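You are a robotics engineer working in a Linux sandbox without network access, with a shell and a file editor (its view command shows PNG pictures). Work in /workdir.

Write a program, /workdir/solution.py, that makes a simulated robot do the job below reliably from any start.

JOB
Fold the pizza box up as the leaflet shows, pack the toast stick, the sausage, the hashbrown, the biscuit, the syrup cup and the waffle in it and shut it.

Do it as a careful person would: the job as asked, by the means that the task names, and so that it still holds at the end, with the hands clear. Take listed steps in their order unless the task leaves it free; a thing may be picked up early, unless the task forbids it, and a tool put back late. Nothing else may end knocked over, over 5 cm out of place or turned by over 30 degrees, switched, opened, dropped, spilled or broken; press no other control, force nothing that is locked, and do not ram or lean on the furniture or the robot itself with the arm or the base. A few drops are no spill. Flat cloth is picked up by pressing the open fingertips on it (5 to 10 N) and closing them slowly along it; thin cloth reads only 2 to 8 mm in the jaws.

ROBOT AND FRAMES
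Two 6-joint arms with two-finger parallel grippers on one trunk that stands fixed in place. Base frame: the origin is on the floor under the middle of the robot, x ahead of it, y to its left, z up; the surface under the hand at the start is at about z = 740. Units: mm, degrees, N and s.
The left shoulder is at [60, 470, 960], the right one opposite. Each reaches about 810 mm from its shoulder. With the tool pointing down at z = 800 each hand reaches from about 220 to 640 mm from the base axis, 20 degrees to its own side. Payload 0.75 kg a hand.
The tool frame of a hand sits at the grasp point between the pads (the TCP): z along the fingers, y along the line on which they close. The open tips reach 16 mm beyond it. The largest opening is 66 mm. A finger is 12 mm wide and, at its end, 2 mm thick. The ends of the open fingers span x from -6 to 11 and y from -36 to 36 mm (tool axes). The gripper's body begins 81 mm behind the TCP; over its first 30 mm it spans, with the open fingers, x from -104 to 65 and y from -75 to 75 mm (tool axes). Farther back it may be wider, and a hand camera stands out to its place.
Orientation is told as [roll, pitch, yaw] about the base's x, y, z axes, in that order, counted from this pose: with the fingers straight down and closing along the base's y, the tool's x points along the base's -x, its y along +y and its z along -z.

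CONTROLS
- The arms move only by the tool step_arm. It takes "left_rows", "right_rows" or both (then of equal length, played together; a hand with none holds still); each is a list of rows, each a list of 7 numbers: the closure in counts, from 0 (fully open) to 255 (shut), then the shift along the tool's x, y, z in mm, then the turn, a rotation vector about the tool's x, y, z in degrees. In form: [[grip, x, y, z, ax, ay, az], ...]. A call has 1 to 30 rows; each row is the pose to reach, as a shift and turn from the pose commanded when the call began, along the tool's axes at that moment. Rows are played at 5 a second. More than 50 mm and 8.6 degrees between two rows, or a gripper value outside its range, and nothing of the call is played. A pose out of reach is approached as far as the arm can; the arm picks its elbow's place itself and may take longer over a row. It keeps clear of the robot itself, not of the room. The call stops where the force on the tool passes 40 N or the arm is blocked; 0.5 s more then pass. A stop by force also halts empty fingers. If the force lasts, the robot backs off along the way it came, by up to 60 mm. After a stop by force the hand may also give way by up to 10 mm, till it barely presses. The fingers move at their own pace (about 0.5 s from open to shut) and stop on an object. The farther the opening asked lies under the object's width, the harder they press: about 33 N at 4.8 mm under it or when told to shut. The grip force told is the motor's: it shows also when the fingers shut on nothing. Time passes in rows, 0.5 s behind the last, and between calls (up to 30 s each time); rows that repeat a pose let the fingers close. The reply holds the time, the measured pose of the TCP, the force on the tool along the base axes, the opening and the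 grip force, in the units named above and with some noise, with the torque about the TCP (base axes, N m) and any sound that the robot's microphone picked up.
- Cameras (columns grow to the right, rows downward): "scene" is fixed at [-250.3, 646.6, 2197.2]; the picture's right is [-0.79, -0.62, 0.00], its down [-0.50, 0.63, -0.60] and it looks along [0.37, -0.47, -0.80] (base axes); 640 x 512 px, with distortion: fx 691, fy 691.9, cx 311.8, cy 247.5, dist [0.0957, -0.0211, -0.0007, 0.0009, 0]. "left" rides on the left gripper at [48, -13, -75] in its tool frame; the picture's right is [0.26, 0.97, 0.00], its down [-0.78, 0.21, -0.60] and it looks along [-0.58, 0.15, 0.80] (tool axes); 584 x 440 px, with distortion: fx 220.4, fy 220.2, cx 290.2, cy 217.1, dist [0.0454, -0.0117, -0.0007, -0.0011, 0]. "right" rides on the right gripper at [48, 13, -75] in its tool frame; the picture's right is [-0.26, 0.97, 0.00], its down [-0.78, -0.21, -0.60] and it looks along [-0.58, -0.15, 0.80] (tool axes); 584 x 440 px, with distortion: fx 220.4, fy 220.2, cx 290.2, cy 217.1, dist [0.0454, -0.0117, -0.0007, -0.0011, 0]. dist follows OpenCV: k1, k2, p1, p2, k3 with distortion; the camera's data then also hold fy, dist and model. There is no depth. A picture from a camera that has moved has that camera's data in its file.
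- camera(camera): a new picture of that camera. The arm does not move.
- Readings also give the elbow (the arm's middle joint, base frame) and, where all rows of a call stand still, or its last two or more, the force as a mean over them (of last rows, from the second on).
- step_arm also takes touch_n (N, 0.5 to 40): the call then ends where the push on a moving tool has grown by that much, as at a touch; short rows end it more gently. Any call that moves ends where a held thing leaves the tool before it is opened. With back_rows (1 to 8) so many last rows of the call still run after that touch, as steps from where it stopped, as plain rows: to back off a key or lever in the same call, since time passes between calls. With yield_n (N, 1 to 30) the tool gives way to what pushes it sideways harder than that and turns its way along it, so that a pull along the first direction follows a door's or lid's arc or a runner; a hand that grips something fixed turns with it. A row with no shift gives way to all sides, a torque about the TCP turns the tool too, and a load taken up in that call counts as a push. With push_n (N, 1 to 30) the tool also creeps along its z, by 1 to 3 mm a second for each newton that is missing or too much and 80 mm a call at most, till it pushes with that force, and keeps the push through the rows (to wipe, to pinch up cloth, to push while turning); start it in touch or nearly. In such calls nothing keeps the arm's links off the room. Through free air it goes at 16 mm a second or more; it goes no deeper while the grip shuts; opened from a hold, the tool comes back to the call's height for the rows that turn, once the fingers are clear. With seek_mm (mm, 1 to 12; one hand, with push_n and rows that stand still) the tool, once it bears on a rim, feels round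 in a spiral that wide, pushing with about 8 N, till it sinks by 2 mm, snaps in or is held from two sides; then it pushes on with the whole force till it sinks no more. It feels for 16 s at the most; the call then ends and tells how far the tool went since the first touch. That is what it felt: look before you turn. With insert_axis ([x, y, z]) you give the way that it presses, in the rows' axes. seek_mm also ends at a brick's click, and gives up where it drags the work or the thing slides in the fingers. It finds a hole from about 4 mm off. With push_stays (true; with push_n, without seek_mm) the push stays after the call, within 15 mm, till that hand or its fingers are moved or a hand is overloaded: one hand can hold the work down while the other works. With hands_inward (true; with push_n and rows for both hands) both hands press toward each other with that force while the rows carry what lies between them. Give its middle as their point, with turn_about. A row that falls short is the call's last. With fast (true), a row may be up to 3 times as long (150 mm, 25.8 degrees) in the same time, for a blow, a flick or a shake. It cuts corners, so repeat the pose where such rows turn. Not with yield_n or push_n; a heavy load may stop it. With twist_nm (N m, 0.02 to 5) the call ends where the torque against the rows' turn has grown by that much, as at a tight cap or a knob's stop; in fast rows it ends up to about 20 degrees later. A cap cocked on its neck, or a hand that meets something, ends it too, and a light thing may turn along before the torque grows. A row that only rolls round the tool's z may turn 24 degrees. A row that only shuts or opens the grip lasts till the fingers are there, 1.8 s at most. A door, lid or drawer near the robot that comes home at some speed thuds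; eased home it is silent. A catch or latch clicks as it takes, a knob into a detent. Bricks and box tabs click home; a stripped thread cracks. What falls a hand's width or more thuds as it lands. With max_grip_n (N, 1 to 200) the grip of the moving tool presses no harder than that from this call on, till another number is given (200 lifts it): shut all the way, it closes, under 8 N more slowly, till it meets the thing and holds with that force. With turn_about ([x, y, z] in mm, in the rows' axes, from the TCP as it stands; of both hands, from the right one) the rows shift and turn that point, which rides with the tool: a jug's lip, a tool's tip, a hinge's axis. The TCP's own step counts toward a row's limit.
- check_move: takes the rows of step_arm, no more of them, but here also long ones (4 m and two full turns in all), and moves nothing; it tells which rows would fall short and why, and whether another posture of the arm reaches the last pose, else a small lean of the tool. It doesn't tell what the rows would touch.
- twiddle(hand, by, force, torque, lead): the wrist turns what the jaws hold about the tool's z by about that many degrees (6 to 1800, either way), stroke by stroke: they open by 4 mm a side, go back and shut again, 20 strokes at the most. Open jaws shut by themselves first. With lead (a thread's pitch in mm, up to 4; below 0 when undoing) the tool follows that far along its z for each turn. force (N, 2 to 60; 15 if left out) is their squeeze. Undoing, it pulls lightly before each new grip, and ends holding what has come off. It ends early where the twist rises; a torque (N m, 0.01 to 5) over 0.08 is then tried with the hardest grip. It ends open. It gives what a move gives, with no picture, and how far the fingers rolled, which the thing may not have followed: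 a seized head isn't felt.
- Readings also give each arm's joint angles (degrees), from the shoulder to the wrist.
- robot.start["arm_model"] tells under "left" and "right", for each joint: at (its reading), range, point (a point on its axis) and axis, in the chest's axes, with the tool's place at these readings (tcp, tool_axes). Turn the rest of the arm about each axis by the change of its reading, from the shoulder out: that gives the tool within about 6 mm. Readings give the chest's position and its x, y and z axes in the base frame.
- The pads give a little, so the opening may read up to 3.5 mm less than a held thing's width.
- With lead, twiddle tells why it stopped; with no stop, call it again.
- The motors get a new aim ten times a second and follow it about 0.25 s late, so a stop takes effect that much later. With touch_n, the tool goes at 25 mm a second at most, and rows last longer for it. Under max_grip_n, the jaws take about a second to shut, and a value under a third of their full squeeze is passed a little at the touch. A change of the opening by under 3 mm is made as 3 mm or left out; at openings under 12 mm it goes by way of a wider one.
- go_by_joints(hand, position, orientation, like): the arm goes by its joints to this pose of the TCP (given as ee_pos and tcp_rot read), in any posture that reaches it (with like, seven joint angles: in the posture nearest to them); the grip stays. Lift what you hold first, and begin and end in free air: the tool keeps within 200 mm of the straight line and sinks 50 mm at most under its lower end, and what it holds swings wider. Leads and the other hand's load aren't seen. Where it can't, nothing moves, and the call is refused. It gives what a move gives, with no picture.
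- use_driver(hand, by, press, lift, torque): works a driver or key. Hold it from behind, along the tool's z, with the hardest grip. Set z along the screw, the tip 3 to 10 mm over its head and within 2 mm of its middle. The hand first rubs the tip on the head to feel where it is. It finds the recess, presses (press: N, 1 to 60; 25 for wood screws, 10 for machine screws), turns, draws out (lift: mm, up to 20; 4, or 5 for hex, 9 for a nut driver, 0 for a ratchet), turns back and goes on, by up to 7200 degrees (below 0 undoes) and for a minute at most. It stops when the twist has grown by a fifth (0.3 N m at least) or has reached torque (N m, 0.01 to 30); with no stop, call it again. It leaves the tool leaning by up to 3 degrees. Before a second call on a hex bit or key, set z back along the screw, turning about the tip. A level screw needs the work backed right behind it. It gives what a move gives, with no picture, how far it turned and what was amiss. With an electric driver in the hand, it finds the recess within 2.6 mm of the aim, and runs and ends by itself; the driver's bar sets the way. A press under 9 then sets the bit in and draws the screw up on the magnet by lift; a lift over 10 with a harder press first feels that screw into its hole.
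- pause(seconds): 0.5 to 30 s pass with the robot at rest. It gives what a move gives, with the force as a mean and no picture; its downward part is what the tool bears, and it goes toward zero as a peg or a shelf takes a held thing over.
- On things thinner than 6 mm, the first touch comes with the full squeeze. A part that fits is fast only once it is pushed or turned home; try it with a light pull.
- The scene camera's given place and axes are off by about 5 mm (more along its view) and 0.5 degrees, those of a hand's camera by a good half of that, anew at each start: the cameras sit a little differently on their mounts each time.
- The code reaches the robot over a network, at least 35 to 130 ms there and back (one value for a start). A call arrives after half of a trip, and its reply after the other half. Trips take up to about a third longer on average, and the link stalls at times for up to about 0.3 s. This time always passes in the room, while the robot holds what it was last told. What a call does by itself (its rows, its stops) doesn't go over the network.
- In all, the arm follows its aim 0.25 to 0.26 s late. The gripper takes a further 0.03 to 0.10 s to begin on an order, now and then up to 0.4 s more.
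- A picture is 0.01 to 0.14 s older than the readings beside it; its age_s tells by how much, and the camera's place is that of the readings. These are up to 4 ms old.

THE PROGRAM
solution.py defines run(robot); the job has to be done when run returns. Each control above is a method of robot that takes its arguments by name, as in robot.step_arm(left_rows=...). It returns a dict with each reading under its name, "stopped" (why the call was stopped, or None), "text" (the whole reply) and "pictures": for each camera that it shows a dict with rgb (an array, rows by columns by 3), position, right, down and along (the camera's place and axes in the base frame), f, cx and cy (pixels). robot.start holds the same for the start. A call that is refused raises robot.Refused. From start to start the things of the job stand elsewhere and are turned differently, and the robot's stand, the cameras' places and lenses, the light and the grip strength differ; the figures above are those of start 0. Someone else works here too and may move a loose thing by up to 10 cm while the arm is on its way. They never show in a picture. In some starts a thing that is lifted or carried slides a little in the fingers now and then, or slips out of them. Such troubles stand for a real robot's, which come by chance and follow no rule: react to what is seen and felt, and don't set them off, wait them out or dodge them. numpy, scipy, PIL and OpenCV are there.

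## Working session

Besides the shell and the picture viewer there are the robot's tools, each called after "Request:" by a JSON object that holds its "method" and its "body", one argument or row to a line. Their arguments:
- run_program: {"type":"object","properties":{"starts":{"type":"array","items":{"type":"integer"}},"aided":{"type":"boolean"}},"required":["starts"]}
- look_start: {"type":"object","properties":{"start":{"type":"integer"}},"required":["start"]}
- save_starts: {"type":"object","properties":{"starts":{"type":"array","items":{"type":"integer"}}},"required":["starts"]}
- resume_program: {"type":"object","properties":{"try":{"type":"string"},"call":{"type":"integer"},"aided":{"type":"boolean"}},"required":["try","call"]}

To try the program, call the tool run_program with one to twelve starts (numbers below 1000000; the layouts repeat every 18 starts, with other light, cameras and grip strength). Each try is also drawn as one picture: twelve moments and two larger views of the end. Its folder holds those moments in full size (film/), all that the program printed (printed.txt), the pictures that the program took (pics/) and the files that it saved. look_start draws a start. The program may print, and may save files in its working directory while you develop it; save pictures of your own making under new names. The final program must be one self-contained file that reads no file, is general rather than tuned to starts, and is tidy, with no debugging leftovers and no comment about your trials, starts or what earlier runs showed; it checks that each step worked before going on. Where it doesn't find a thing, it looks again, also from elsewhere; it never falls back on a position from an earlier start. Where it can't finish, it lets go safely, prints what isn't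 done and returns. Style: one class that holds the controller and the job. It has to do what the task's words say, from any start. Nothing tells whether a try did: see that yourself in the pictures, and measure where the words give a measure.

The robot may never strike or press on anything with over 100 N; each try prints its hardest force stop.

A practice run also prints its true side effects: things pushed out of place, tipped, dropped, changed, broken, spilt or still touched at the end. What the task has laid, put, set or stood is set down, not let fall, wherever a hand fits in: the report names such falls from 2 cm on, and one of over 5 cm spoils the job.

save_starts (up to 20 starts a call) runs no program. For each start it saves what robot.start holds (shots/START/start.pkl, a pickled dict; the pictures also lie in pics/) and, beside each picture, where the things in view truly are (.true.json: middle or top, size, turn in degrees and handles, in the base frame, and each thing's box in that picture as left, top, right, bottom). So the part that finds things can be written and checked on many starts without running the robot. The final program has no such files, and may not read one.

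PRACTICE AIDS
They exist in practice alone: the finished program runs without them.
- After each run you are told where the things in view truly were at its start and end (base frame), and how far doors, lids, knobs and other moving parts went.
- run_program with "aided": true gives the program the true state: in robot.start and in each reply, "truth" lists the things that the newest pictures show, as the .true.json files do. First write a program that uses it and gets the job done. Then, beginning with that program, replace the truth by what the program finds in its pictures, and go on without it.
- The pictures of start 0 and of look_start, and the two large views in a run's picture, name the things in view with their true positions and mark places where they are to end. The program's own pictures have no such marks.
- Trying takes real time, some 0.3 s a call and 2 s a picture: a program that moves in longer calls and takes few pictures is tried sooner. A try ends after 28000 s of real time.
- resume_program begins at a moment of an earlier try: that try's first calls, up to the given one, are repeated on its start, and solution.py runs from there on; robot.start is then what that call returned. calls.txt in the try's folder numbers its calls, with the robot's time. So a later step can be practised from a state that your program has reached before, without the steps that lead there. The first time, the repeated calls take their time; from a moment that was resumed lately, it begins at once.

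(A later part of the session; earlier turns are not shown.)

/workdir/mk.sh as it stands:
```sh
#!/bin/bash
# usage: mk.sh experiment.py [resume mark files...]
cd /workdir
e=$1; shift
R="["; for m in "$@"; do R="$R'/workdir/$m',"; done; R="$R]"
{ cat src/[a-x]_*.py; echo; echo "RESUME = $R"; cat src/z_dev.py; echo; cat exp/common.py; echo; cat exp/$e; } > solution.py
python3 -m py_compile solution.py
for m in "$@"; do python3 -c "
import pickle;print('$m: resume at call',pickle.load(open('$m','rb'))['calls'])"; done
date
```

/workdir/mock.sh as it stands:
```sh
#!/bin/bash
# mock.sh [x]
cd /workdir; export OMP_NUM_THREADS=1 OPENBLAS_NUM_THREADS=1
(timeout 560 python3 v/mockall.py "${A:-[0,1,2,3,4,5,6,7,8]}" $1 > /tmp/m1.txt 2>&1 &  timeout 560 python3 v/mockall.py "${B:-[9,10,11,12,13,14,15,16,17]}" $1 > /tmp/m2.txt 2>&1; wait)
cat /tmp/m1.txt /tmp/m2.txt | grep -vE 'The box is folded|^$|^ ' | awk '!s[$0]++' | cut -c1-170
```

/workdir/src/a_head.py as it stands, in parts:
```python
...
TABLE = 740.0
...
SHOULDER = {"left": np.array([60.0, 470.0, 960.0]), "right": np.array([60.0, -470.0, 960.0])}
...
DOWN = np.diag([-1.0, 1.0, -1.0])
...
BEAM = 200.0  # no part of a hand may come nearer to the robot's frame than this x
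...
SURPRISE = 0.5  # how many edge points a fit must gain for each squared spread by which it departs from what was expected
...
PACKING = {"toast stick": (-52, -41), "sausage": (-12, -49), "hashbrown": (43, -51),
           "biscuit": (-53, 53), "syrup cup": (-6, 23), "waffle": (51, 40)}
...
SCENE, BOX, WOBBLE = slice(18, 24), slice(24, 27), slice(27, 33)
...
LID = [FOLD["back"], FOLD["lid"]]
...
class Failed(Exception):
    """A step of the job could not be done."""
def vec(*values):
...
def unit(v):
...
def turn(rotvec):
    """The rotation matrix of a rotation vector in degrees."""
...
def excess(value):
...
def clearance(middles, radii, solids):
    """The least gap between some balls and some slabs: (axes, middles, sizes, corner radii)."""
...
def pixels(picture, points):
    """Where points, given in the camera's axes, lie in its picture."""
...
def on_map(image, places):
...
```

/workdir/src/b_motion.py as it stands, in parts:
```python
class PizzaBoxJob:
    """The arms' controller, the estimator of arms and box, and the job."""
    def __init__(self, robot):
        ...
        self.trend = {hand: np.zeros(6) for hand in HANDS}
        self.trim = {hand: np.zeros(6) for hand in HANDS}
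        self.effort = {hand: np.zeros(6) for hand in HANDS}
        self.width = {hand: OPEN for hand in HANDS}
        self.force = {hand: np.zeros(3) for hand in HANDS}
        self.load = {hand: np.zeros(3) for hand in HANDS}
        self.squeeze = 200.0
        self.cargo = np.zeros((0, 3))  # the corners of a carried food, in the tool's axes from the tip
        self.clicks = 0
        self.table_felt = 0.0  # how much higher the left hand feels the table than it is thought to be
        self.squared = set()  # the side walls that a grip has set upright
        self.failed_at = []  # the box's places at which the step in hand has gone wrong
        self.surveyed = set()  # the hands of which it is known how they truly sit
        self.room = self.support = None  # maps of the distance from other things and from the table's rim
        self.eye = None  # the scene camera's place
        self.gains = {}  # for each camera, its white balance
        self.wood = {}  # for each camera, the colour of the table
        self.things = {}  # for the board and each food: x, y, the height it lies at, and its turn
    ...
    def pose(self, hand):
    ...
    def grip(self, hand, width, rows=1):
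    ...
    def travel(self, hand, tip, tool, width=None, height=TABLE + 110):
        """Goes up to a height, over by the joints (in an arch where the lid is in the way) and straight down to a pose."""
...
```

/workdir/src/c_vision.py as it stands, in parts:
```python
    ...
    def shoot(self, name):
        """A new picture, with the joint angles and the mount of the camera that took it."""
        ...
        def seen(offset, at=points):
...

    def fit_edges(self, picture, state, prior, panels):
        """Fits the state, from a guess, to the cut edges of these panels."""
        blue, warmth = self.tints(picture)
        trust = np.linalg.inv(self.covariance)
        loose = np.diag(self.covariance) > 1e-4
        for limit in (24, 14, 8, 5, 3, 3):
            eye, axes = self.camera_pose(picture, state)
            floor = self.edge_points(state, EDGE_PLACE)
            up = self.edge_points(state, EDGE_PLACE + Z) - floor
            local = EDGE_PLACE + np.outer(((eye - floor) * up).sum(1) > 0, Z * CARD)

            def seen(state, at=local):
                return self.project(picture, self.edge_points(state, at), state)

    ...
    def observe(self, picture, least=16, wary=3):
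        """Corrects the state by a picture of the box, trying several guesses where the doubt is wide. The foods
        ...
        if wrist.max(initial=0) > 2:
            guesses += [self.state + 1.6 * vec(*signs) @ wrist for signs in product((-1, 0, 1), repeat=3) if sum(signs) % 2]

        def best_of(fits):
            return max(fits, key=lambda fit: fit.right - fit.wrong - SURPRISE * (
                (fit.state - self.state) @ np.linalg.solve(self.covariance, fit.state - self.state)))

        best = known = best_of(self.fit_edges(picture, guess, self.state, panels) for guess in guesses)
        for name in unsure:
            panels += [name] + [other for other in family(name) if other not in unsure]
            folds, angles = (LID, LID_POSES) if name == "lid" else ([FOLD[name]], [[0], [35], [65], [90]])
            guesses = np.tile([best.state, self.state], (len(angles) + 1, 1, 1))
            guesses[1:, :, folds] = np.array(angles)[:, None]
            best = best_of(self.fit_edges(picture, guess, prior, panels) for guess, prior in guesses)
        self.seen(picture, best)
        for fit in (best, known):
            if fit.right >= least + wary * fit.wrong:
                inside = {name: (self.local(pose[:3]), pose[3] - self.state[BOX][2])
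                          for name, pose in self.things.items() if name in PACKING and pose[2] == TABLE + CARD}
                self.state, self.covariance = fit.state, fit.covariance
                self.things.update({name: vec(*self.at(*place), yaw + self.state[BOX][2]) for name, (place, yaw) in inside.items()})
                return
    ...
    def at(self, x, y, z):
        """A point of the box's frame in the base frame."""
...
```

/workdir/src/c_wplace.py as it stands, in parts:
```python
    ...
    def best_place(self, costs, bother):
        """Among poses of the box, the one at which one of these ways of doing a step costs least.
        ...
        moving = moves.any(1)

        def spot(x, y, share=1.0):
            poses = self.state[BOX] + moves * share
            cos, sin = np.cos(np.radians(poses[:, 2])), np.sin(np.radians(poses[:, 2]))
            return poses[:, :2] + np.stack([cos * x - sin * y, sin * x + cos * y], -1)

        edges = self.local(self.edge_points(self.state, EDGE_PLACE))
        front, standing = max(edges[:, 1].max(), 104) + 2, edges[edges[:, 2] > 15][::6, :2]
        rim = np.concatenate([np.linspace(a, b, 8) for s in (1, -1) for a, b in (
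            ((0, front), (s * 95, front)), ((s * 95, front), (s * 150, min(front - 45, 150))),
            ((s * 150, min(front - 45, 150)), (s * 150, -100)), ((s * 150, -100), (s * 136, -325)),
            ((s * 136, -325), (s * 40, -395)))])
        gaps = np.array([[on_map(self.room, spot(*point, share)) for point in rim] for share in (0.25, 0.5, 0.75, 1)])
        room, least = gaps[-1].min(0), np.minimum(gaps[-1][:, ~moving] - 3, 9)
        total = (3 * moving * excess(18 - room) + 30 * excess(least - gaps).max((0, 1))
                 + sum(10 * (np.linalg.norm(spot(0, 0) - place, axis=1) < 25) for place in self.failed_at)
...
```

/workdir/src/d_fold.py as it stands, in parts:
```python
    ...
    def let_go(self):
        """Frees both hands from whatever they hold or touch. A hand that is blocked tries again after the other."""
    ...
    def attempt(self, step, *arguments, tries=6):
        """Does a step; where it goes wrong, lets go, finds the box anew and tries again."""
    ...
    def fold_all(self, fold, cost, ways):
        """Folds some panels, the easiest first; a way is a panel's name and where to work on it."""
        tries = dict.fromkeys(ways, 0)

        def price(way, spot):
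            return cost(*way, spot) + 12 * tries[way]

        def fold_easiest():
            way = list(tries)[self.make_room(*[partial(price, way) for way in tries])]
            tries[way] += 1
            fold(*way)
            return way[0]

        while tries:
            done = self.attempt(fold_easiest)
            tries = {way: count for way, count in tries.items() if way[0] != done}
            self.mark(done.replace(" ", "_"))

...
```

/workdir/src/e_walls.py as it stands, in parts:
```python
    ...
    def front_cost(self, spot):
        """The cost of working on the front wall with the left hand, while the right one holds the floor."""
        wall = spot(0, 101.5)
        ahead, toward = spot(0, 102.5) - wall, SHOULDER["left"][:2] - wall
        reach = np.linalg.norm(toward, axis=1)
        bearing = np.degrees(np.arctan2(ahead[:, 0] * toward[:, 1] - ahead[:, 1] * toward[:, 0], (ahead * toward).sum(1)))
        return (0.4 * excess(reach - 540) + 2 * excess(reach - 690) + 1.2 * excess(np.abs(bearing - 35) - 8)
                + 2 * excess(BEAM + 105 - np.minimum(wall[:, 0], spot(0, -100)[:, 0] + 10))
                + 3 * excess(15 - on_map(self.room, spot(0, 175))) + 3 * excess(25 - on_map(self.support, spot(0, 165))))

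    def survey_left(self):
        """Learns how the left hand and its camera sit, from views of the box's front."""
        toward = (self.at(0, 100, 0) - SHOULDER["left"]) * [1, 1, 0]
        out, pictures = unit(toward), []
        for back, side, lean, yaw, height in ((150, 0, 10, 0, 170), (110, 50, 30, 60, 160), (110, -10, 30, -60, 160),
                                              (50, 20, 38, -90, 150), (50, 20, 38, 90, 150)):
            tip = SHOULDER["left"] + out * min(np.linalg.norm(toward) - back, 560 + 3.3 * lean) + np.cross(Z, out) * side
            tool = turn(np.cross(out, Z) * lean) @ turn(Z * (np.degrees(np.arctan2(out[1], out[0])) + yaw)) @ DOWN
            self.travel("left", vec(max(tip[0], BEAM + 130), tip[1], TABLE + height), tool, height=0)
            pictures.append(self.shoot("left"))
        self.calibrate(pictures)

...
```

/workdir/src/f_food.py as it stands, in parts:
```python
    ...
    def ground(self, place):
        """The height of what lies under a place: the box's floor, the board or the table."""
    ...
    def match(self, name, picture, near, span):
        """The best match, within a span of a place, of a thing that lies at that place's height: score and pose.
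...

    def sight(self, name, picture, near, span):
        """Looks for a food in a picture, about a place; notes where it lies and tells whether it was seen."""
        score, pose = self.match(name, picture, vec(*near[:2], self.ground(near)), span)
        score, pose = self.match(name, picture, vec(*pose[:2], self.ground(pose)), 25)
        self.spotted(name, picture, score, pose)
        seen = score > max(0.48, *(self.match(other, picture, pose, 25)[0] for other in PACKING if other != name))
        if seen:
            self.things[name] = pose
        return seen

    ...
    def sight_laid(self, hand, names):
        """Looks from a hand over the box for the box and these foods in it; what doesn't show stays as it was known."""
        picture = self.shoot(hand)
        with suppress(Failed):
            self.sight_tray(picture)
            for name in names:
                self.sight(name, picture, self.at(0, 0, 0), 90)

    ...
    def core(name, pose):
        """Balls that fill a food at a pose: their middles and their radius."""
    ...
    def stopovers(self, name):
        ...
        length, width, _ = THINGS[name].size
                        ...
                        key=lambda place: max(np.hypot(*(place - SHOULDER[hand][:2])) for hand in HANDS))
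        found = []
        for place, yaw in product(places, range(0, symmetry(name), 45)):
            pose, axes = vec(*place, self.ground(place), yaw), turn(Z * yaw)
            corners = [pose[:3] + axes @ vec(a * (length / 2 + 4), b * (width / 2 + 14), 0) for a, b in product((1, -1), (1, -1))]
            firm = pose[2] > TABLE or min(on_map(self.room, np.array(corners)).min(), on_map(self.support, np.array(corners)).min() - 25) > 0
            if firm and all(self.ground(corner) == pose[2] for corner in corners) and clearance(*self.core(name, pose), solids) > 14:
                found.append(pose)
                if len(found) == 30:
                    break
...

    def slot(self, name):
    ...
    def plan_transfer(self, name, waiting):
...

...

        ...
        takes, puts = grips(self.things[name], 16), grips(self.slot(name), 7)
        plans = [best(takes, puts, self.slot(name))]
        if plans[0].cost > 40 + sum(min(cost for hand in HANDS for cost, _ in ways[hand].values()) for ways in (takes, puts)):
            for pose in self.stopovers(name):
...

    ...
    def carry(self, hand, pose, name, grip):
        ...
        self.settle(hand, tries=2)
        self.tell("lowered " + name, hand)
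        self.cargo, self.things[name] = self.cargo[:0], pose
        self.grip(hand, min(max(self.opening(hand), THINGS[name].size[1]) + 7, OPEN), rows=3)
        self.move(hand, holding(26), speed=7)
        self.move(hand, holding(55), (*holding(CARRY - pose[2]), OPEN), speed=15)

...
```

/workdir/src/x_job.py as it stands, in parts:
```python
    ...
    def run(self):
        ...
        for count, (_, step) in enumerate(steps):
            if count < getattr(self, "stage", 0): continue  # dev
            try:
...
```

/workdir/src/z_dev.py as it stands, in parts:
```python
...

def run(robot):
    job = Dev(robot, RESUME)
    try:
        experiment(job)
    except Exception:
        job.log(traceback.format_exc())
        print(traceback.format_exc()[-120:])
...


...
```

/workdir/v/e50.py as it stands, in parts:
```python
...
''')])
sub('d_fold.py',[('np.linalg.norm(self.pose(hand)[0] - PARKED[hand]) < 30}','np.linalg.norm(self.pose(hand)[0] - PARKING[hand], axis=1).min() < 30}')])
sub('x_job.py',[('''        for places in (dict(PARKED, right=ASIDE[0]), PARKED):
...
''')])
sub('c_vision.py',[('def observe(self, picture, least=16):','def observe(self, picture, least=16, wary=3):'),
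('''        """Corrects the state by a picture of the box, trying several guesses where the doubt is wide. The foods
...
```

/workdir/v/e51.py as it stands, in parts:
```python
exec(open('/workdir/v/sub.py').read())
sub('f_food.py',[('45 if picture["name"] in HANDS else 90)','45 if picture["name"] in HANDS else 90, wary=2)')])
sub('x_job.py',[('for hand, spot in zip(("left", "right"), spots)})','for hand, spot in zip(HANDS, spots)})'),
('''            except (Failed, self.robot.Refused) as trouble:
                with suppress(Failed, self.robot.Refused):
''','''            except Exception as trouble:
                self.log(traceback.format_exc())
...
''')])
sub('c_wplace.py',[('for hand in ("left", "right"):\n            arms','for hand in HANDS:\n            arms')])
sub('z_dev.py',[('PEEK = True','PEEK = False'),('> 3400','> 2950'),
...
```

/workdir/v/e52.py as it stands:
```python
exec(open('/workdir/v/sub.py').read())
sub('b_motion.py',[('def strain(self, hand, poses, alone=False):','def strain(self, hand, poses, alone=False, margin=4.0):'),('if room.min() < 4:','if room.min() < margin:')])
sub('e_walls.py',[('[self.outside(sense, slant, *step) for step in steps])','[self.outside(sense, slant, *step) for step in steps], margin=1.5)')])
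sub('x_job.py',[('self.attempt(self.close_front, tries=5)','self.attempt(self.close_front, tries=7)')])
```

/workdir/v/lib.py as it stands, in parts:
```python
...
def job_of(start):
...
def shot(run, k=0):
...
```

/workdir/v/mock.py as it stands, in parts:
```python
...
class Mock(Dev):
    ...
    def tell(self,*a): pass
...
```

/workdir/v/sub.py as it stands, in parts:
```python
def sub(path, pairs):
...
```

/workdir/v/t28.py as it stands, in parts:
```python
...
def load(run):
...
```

```bash
cd /workdir; cat > /tmp/e1.py <<'E'
exec(open('/workdir/v/sub.py').read())
sub('c_vision.py',[
('''    def fit_edges(self, picture, state, prior, panels):
        """Fits the state, from a guess, to the cut edges of these panels."""''',
'''    def fit_edges(self, picture, state, prior, panels, widest=24):
        """Fits the state, from a guess, to the cut edges of these panels that lie within so many pixels."""'''),
('for limit in (24, 14, 8, 5, 3, 3):','for limit in np.minimum((24, 14, 8, 5, 3, 3), widest):'),
(('        def best_of(fits):','        for name in unsure:'),
'''        def merit(fit):
            change = fit.state - self.state
            return (fit.right * (0.88 if np.linalg.norm(change[BOX][:2]) > 22 else 1) - fit.wrong
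                    - SURPRISE * change @ np.linalg.solve(self.covariance, change))

        best = known = max([self.fit_edges(picture, guess, self.state, panels) for guess in guesses]
                           + [self.fit_edges(picture, self.state, self.state, panels, 6)], key=merit)
'''),
('best = best_of(self.fit_edges(picture, guess, prior, panels) for guess, prior in guesses)',
 'best = max((self.fit_edges(picture, guess, prior, panels) for guess, prior in guesses), key=merit)'),
])
sub('f_food.py',[
('''    def sight(self, name, picture, near, span):
        """Looks for a food in a picture, about a place; notes where it lies and tells whether it was seen."""''',
'''    def sight(self, name, picture, near, span, least=0.48):
        """Looks for a food in a picture, about a place; notes where it lies and tells whether it was seen. A poorer
        match will do after each failure."""'''),
('seen = score > max(0.48, *(self.match(other, picture, pose, 25)[0] for other in PACKING if other != name))',
 '''seen = score > max(least - 0.04 * len(self.failed_at),
                           *(self.match(other, picture, pose, 25)[0] for other in PACKING if other != name))'''),
('self.sight(name, picture, self.at(0, 0, 0), 90)','self.sight(name, picture, self.at(0, 0, 0), 90, 0.6)'),
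(('            corners = [pose[:3] + axes @ vec(a * (length','                found.append(pose)'),
'''            under = pose[:3] + footprint @ turn(Z * yaw).T
            firm = pose[2] > TABLE or min(on_map(self.room, under).min(), on_map(self.support, under).min() - 25) > 0
            if firm and all(self.ground(point) == pose[2] for point in under) and clearance(*self.core(name, pose), solids) > 14:
'''),
('pose, axes = vec(*place, self.ground(place), yaw), turn(Z * yaw)','pose = vec(*place, self.ground(place), yaw)'),
('''        found = []
        for place, yaw in product(places''','''        footprint = np.array(list(product(np.linspace(-1, 1, 7) * (length / 2 + 8), np.linspace(-1, 1, 3) * (width / 2 + 14), [0])))
        found = []
        for place, yaw in product(places'''),
('''        plans = [best(takes, puts, self.slot(name))]
''','''        if name in self.hindered:
            hand, lean = self.hindered[name]
            puts[hand][lean] = puts[hand][lean][0] + 200, puts[hand][lean][1]
        plans = [best(takes, puts, self.slot(name))]
'''),
('''        self.tell("lowered " + name, hand)
''','''        self.tell("lowered " + name, hand)
        if self.pose(hand)[0][2] > tip[2] + 16 and name not in self.hindered:
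            self.hindered[name] = hand, grip[1]
            raise Failed(f"the {name} doesn't come down")
'''),
])
sub('b_motion.py',[
('''        self.clicks = 0
''','''        self.hindered = {}  # for a food that couldn't be set right down, the hand and the lean that were tried
        self.clicks = 0
''')])
sub('d_fold.py',[('done = self.attempt(fold_easiest)','done = self.attempt(fold_easiest, tries=9)')])
sub('c_wplace.py',[
('front, standing = max(edges[:, 1].max(), 104) + 2, edges[edges[:, 2] > 15][::6, :2]',
 'front, standing = max(edges[edges[:, 2] < 22, 1].max(), 104) + 2, edges[edges[:, 2] > 15][::6, :2]')])
sub('e_walls.py',[
('''        return (0.4 * excess(reach - 540) + 2 * excess(reach - 690) + 1.2 * excess(np.abs(bearing - 35) - 8)
''','''        return (0.4 * excess(reach - 540) + 2 * excess(reach - 690) + 6 * excess(reach - 715) + 1.2 * excess(np.abs(bearing - 35) - 8)
'''),
(('            tip = SHOULDER["left"] + out * min(np.linalg.norm(toward) - back','            pictures.append(self.shoot("left"))'),
'''            radial = out * min(np.linalg.norm(toward) - back, 555 + 3.3 * lean) + np.cross(Z, out) * side
            tip = SHOULDER["left"] + unit(radial + X * excess(BEAM + 75 - radial[0])) * np.linalg.norm(radial)
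            tool = turn(np.cross(out, Z) * lean) @ turn(Z * (np.degrees(np.arctan2(out[1], out[0])) + yaw)) @ DOWN
            self.travel("left", vec(max(tip[0], BEAM + 115), tip[1], TABLE + height), tool, height=0)
'''),
])
E
python3 /tmp/e1.py; cat > v/t56.py <<'E'
exec(open('/workdir/v/lib.py').read())
import time
for run,mk,sh in (('083_start310','stage7','0750'),('082_start296','stage7','0750'),('082_start296','stage7','0761')):
    m=pickle.load(open(f'/workdir/runs/{run}/mark_{mk}.pkl','rb'))
    j,pic,truth=shot(run,sh); t=time.time()
    j.things=m['things']; j.seen=lambda p,f: print('  fit',f.right,f.wrong,f.state[BOX],f.state[LID])
    print(run,sh,pic['name'],j.state[BOX], truth['pizza box']['centre'], np.sqrt(np.diag(j.covariance))[BOX])
    j.observe(pic,0); print(time.time()-t)
for run in ('083_start296','082_start296','083_start314'):
    m=pickle.load(open(f'/workdir/runs/{run}/mark_ready.pkl','rb'))
    j=job_of({}); j.__dict__.update(m); j.failed_at=[]; j.log=print
    for k in range(2):
        goal,wall,way=j.best_place([j.front_cost],16+14*k); j.state[BOX]=goal
        print(run,goal,np.linalg.norm(j.at(0,101.5,0)[:2]-SHOULDER['left'][:2]), on_map(j.room,j.at(0,175,0)[None]))
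E
python3 v/t56.py
```

```text
083_start310 0750 scene [ 397.09 -115.37    5.38] [390.0, -116.0, 741.0] [40.48 40.48 12.17]
  fit 96 0 [ 396.3  -112.75    5.59] [51.65 32.75]
2.861346960067749
082_start296 0750 scene [ 362.53 -228.74   10.42] [363.0, -225.0, 741.0] [40.47 40.48 12.17]
  fit 69 1 [ 373.77 -280.88   14.69] [31.03 39.04]
2.861943483352661
082_start296 0761 right [ 374.09 -281.36   14.65] [355.0, -220.0, 741.0] [1.47 2.53 0.77]
  fit 1 19 [ 374.05 -281.37   14.64] [31.12 39.25]Traceback (most recent call last):
  File "/workdir/v/t56.py", line 8, in <module>
    j.observe(pic,0); print(time.time()-t)
    ~~~~~~~~~^^^^^^^
  File "<string>", line 965, in observe
Failed: the box isn't where it was
```

```bash
cd /workdir; sed -i "s/,('082_start296','stage7','0761'))/)/" v/t56.py; python3 v/t56.py 2>&1 | tail -12; grep -n "self\.\(tell\|peek\|log\|mark\|hook\|seen\|snap\|spotted\)(" src/[a-x]_*.py | cut -c1-170; cat exp/common.py | head -30; cat exp/full.py; cat v/mockall.py | head -80
```

```text
place [ 0. 24.  0.] 162 123 now 294 room 11
083_start296 [ 311.75 -298.71    2.26] 711.7950487102821 [52.11]
place [0. 0. 0.] 123 123 now 123 room 11
083_start296 [ 311.75 -298.71    2.26] 711.7950487102821 [52.11]
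place [ 0. 12.  0.] 149 119 now 178 room 14
082_start296 [ 319.39 -294.44    5.31] 708.9188409578466 [49.81]
place [0. 0. 0.] 119 119 now 119 room 14
082_start296 [ 319.39 -294.44    5.31] 708.9188409578466 [49.81]
place [0. 0. 0.] 71 71 now 71 room 55
083_start314 [ 323.73 -271.57    0.8 ] 691.7462628467105 [21.48]
place [0. 0. 0.] 71 71 now 71 room 55
083_start314 [ 323.73 -271.57    0.8 ] 691.7462628467105 [21.48]
src/c_vision.py:321:        self.seen(picture, best)
src/c_wplace.py:99:        self.log("place", moves[best], round(total[best]), round(ways[:, best].min()), "now", round(total[~moving][0]), "room", round(room[best]))
src/d_fold.py:53:        self.tell(f"table {table - TABLE:.2f} card {card - table:.2f}")
src/d_fold.py:73:            self.tell(f"pinch {span:.1f} inset {self.inset(crease):.1f}")
src/d_fold.py:88:        self.peek(f"rolled {leans[-1]:.0f} {spans[-1]:.1f} inset {self.inset(crease):.1f}")
src/d_fold.py:117:            self.peek("leant")
src/d_fold.py:144:        self.peek(f"swept {last:.0f} inset {inset:.1f} {self.inset(crease):.1f}")
src/d_fold.py:170:            self.log("crease", name, along, crease.sense, crease.tilt, crease.lean, round(angle))
src/d_fold.py:234:                self.log("RETRY", step.__name__, trouble)
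src/d_fold.py:256:            self.mark(done.replace(" ", "_"))
src/d_fold.py:287:        self.peek("ear over")
src/d_fold.py:291:        self.peek("ear free")
src/e_walls.py:56:        self.log("front", sense, slant, cost(sense, slant))
src/e_walls.py:70:            self.tell(f"go {np.round(step)} {fingertip()}", "left")
src/e_walls.py:86:            self.tell(f"under {fingertip()}", "left")
src/e_walls.py:129:        self.tell("inner held", "left")
src/e_walls.py:133:        self.tell("lifted", "left")
src/e_walls.py:136:        self.tell("lift free", "left")
src/e_walls.py:153:            self.tell(f"push {foot} {outward}"); self.tell(f"press {down} {fingertip()}", "left")
src/e_walls.py:156:        self.mark("clamped")
src/e_walls.py:176:        self.tell("loose", "left")
src/e_walls.py:219:        self.log("pin tray", way)
src/e_walls.py:241:        self.peek("behind ear")
src/e_walls.py:244:        self.peek("tucked")
src/e_walls.py:248:        self.peek("ear free")
src/e_walls.py:263:        self.log("wing", way, cost - way[2] / 3)
src/e_walls.py:272:        self.peek("wing held")
src/e_walls.py:282:        self.peek("lowered")
src/e_walls.py:284:        self.peek("let go")
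src/e_walls.py:287:        self.peek("lid free")
src/e_walls.py:316:        self.peek(f"push {self.local(poses['right'][0])[1:]} miss {miss:.1f}", "left")
src/e_walls.py:341:        self.log("shut", pushing.args, closing, yaw, lean, self.lid_angle(), self.strain("right", [pushing(*step) for step in approach + over + down], 
src/e_walls.py:352:        self.peek("behind", "left")
src/e_walls.py:359:        self.snap("left", "before")
src/e_walls.py:365:            self.snap("scene", "tucked"); self.tell("tucked", "left")
src/e_walls.py:370:        self.snap("left", "in")
src/e_walls.py:372:        self.peek("left off", "left")
src/e_walls.py:374:        self.peek("slid", "left")
src/e_walls.py:376:        self.peek("pressed", "left")
src/e_walls.py:379:        self.peek("eased", "left")
src/e_walls.py:381:        self.peek("released", "left")
src/f_food.py:72:        self.spotted(name, picture, score, pose)
src/f_food.py:270:        self.tell("gripped " + name, hand)
src/f_food.py:287:        self.tell("lowered " + name, hand)
src/f_food.py:344:                self.log("plan", round(plan.cost), plan.name, plan.hand, vec(*plan.take), vec(*plan.put), self.local(plan.goal[:3]))
src/x_job.py:55:        self.mark("ready")
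src/x_job.py:109:                self.stage = count + 1; self.mark(f"stage{count + 1}")
src/x_job.py:111:                self.log(traceback.format_exc())
def experiment(j):
    j.run()
"""Dry run of the whole job on the saved layouts. usage: mockall.py '[layouts]'"""
import sys,os,types,pickle,random,io,contextlib
os.makedirs('/tmp/mock',exist_ok=True)
src=open('/workdir/v/mock.py').read()
exec(open('/workdir/v/g5.py').read().split("if __name__")[0]); layout_=layout
LAY={k:layout(k) for k in eval(sys.argv[1])}
os.chdir('/tmp/mock')
exec(open('/workdir/solution.py').read())
exec(src[src.index('class Mock'):src.index('m=pickle.load')])
class M(Mock):
    def survey_right(self): pass
    def mark(self,n): self.log('MARK',n); self.notes.append((n,self.state[BOX].copy()))
    def sight(self,*a): return True
    def pack(self): pickle.dump(self.state,open(f'state{k}.pkl','wb')) if len(sys.argv)>2 else super().pack()
    def shift(self,*a): self.shifts+=1; super().shift(*a)
    def match(self,name,*a): return 0.5,self.things[name].copy()
    def log(self,*a):
        super().log(*a)
        if a[0] in('front','pin tray','wing','shut','RETRY','plan'): self.out.append(a)
for k,l in LAY.items():
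    random.seed(k)
    st=pickle.load(open(f'/workdir/shots/{k}/start.pkl','rb'))
    j=M(types.SimpleNamespace(start=st,Refused=KeyboardInterrupt)); j.logfile=open(f'log{k}.txt','w',buffering=1); j.notes=[]; j.out=[]; j.shifts=0
    j.state,j.room,j.support,j.things=l.state,l.room,l.support,l.things; j.truth={}; j.eye=st['pictures']['scene']['position']
    for h in HANDS: j.anchor(h)
    j.play({h:j.track(h,[(PARKING[h][0],DOWN)],45) for h in HANDS})
    try: j.run()
    except Exception: print(traceback.format_exc()[-300:])
    def d(n,y):
        b=dict(j.notes).get(n)
        return '-' if b is None else f"{b.astype(int)} {np.linalg.norm(b[:2]+turn(Z*b[2])[:2,1]*y-SHOULDER['left'][:2]):.0f}"
    print(k,'t',int(j.reading['time_s']),'shifts',j.shifts,'front',d('ready',101),'back',d('stage7',101),
          *[f"{a[0]}:{' '.join(str(round(x)) if isinstance(x,float) and x<1e9 else str(x) for x in a[1:])}" for a in j.out if a[0] in ('front','RETRY')][:3],'|',*[f"{a[2][:2]}{a[3][0].upper()}{a[1]}" for a in j.out if a[0]=='plan'],flush=True)
```

```bash
cd /workdir; cat > final.py.sh <<'E'
#!/bin/bash
# builds final_solution.py from src
cd /workdir; python3 - <<'P'
import glob,re,ast
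s=''.join(open(f).read() for f in sorted(glob.glob('src/[a-x]_*.py')))
out=[]
for line in s.split('\n'):
    t=line.strip()
    if re.match(r'self\.(tell|peek|log|mark|hook|seen|snap|spotted)\(',t) or t.endswith('# dev') or t.startswith('self.stage = count + 1'):
        ast.parse(t.replace(': continue',': pass'))
        continue
    out.append(line)
s='\n'.join(out).rstrip('\n')+'\n\n\ndef run(robot):\n    PizzaBoxJob(robot).run()\n'
s=s.replace('''except (Failed, self.robot.Refused) as trouble:
                self.let_go()
                self.failed_at''','''except (Failed, self.robot.Refused):
                self.let_go()
                self.failed_at''')
open('final_solution.py','w').write(s)
tree=ast.parse(s)
# unused names
for f in ast.walk(tree):
    if isinstance(f,ast.FunctionDef):
        st={n.id for n in ast.walk(f) if isinstance(n,ast.Name) and isinstance(n.ctx,ast.Store)}|{a.arg for a in f.args.args}
        ld={n.id for n in ast.walk(f) if isinstance(n,ast.Name) and isinstance(n.ctx,ast.Load)}
        if st-ld-{'_','self'}: print('unused in',f.name,st-ld-{'_','self'})
        if len(re.findall(r'\b'+f.name+r'\b',s))<2: print('never called',f.name)
for n in tree.body:
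    if isinstance(n,ast.Assign):
        for t in ast.walk(n):
            if isinstance(t,ast.Name) and isinstance(t.ctx,ast.Store) and len(re.findall(r'\b'+t.id+r'\b',s))<2: print('unused const',t.id)
defs={f.name for f in ast.walk(tree) if isinstance(f,ast.FunctionDef)}|set(re.findall(r'self\.(\w+)(?:, self\.\w+)* =',s))|set(re.findall(r'= self\.(\w+) =',s))
print('unknown attrs',set(re.findall(r'self\.(\w+)',s))-defs)
print(len(out),'lines; longest',max(map(len,out)))
P
E
chmod +x final.py.sh; ./final.py.sh; ./mk.sh full.py; A="[8,4]" B="[17,15]" timeout 200 ./mock.sh
```

```text
never called __init__
unused in crease {'parent'}
unused in ear_cost {'name'}
unknown attrs set()
2260 lines; longest 138
8 t 1475 shifts 8 front [ 301 -297   -3] 711 back [ 374 -236    3] 680 front:1 4 22 | toR0 saR6 haR19 biR22 syL43 syR1 waL57 waR15
4 t 1553 shifts 9 front [ 340 -237    0] 668 back [ 398 -119    5] 589 front:1 0 9 | toL59 toR0 saL59 saR0 haL97 haR2 biL47 syR24 waR36
17 t 1625 shifts 12 front [ 422 -128    6] 610 back [ 435 -136   11] 620 front:1 0 1 | toL48 toR7 saL48 saR7 haL49 haR8 biL54 biR9 syL28 waL82 waR25
15 t 1393 shifts 7 front [ 298 -281   -2] 695 back [ 350 -266   21] 691 front:1 0 15 | toR16 saR11 haR3 biR17 syR2 waR39
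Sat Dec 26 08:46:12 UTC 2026
```

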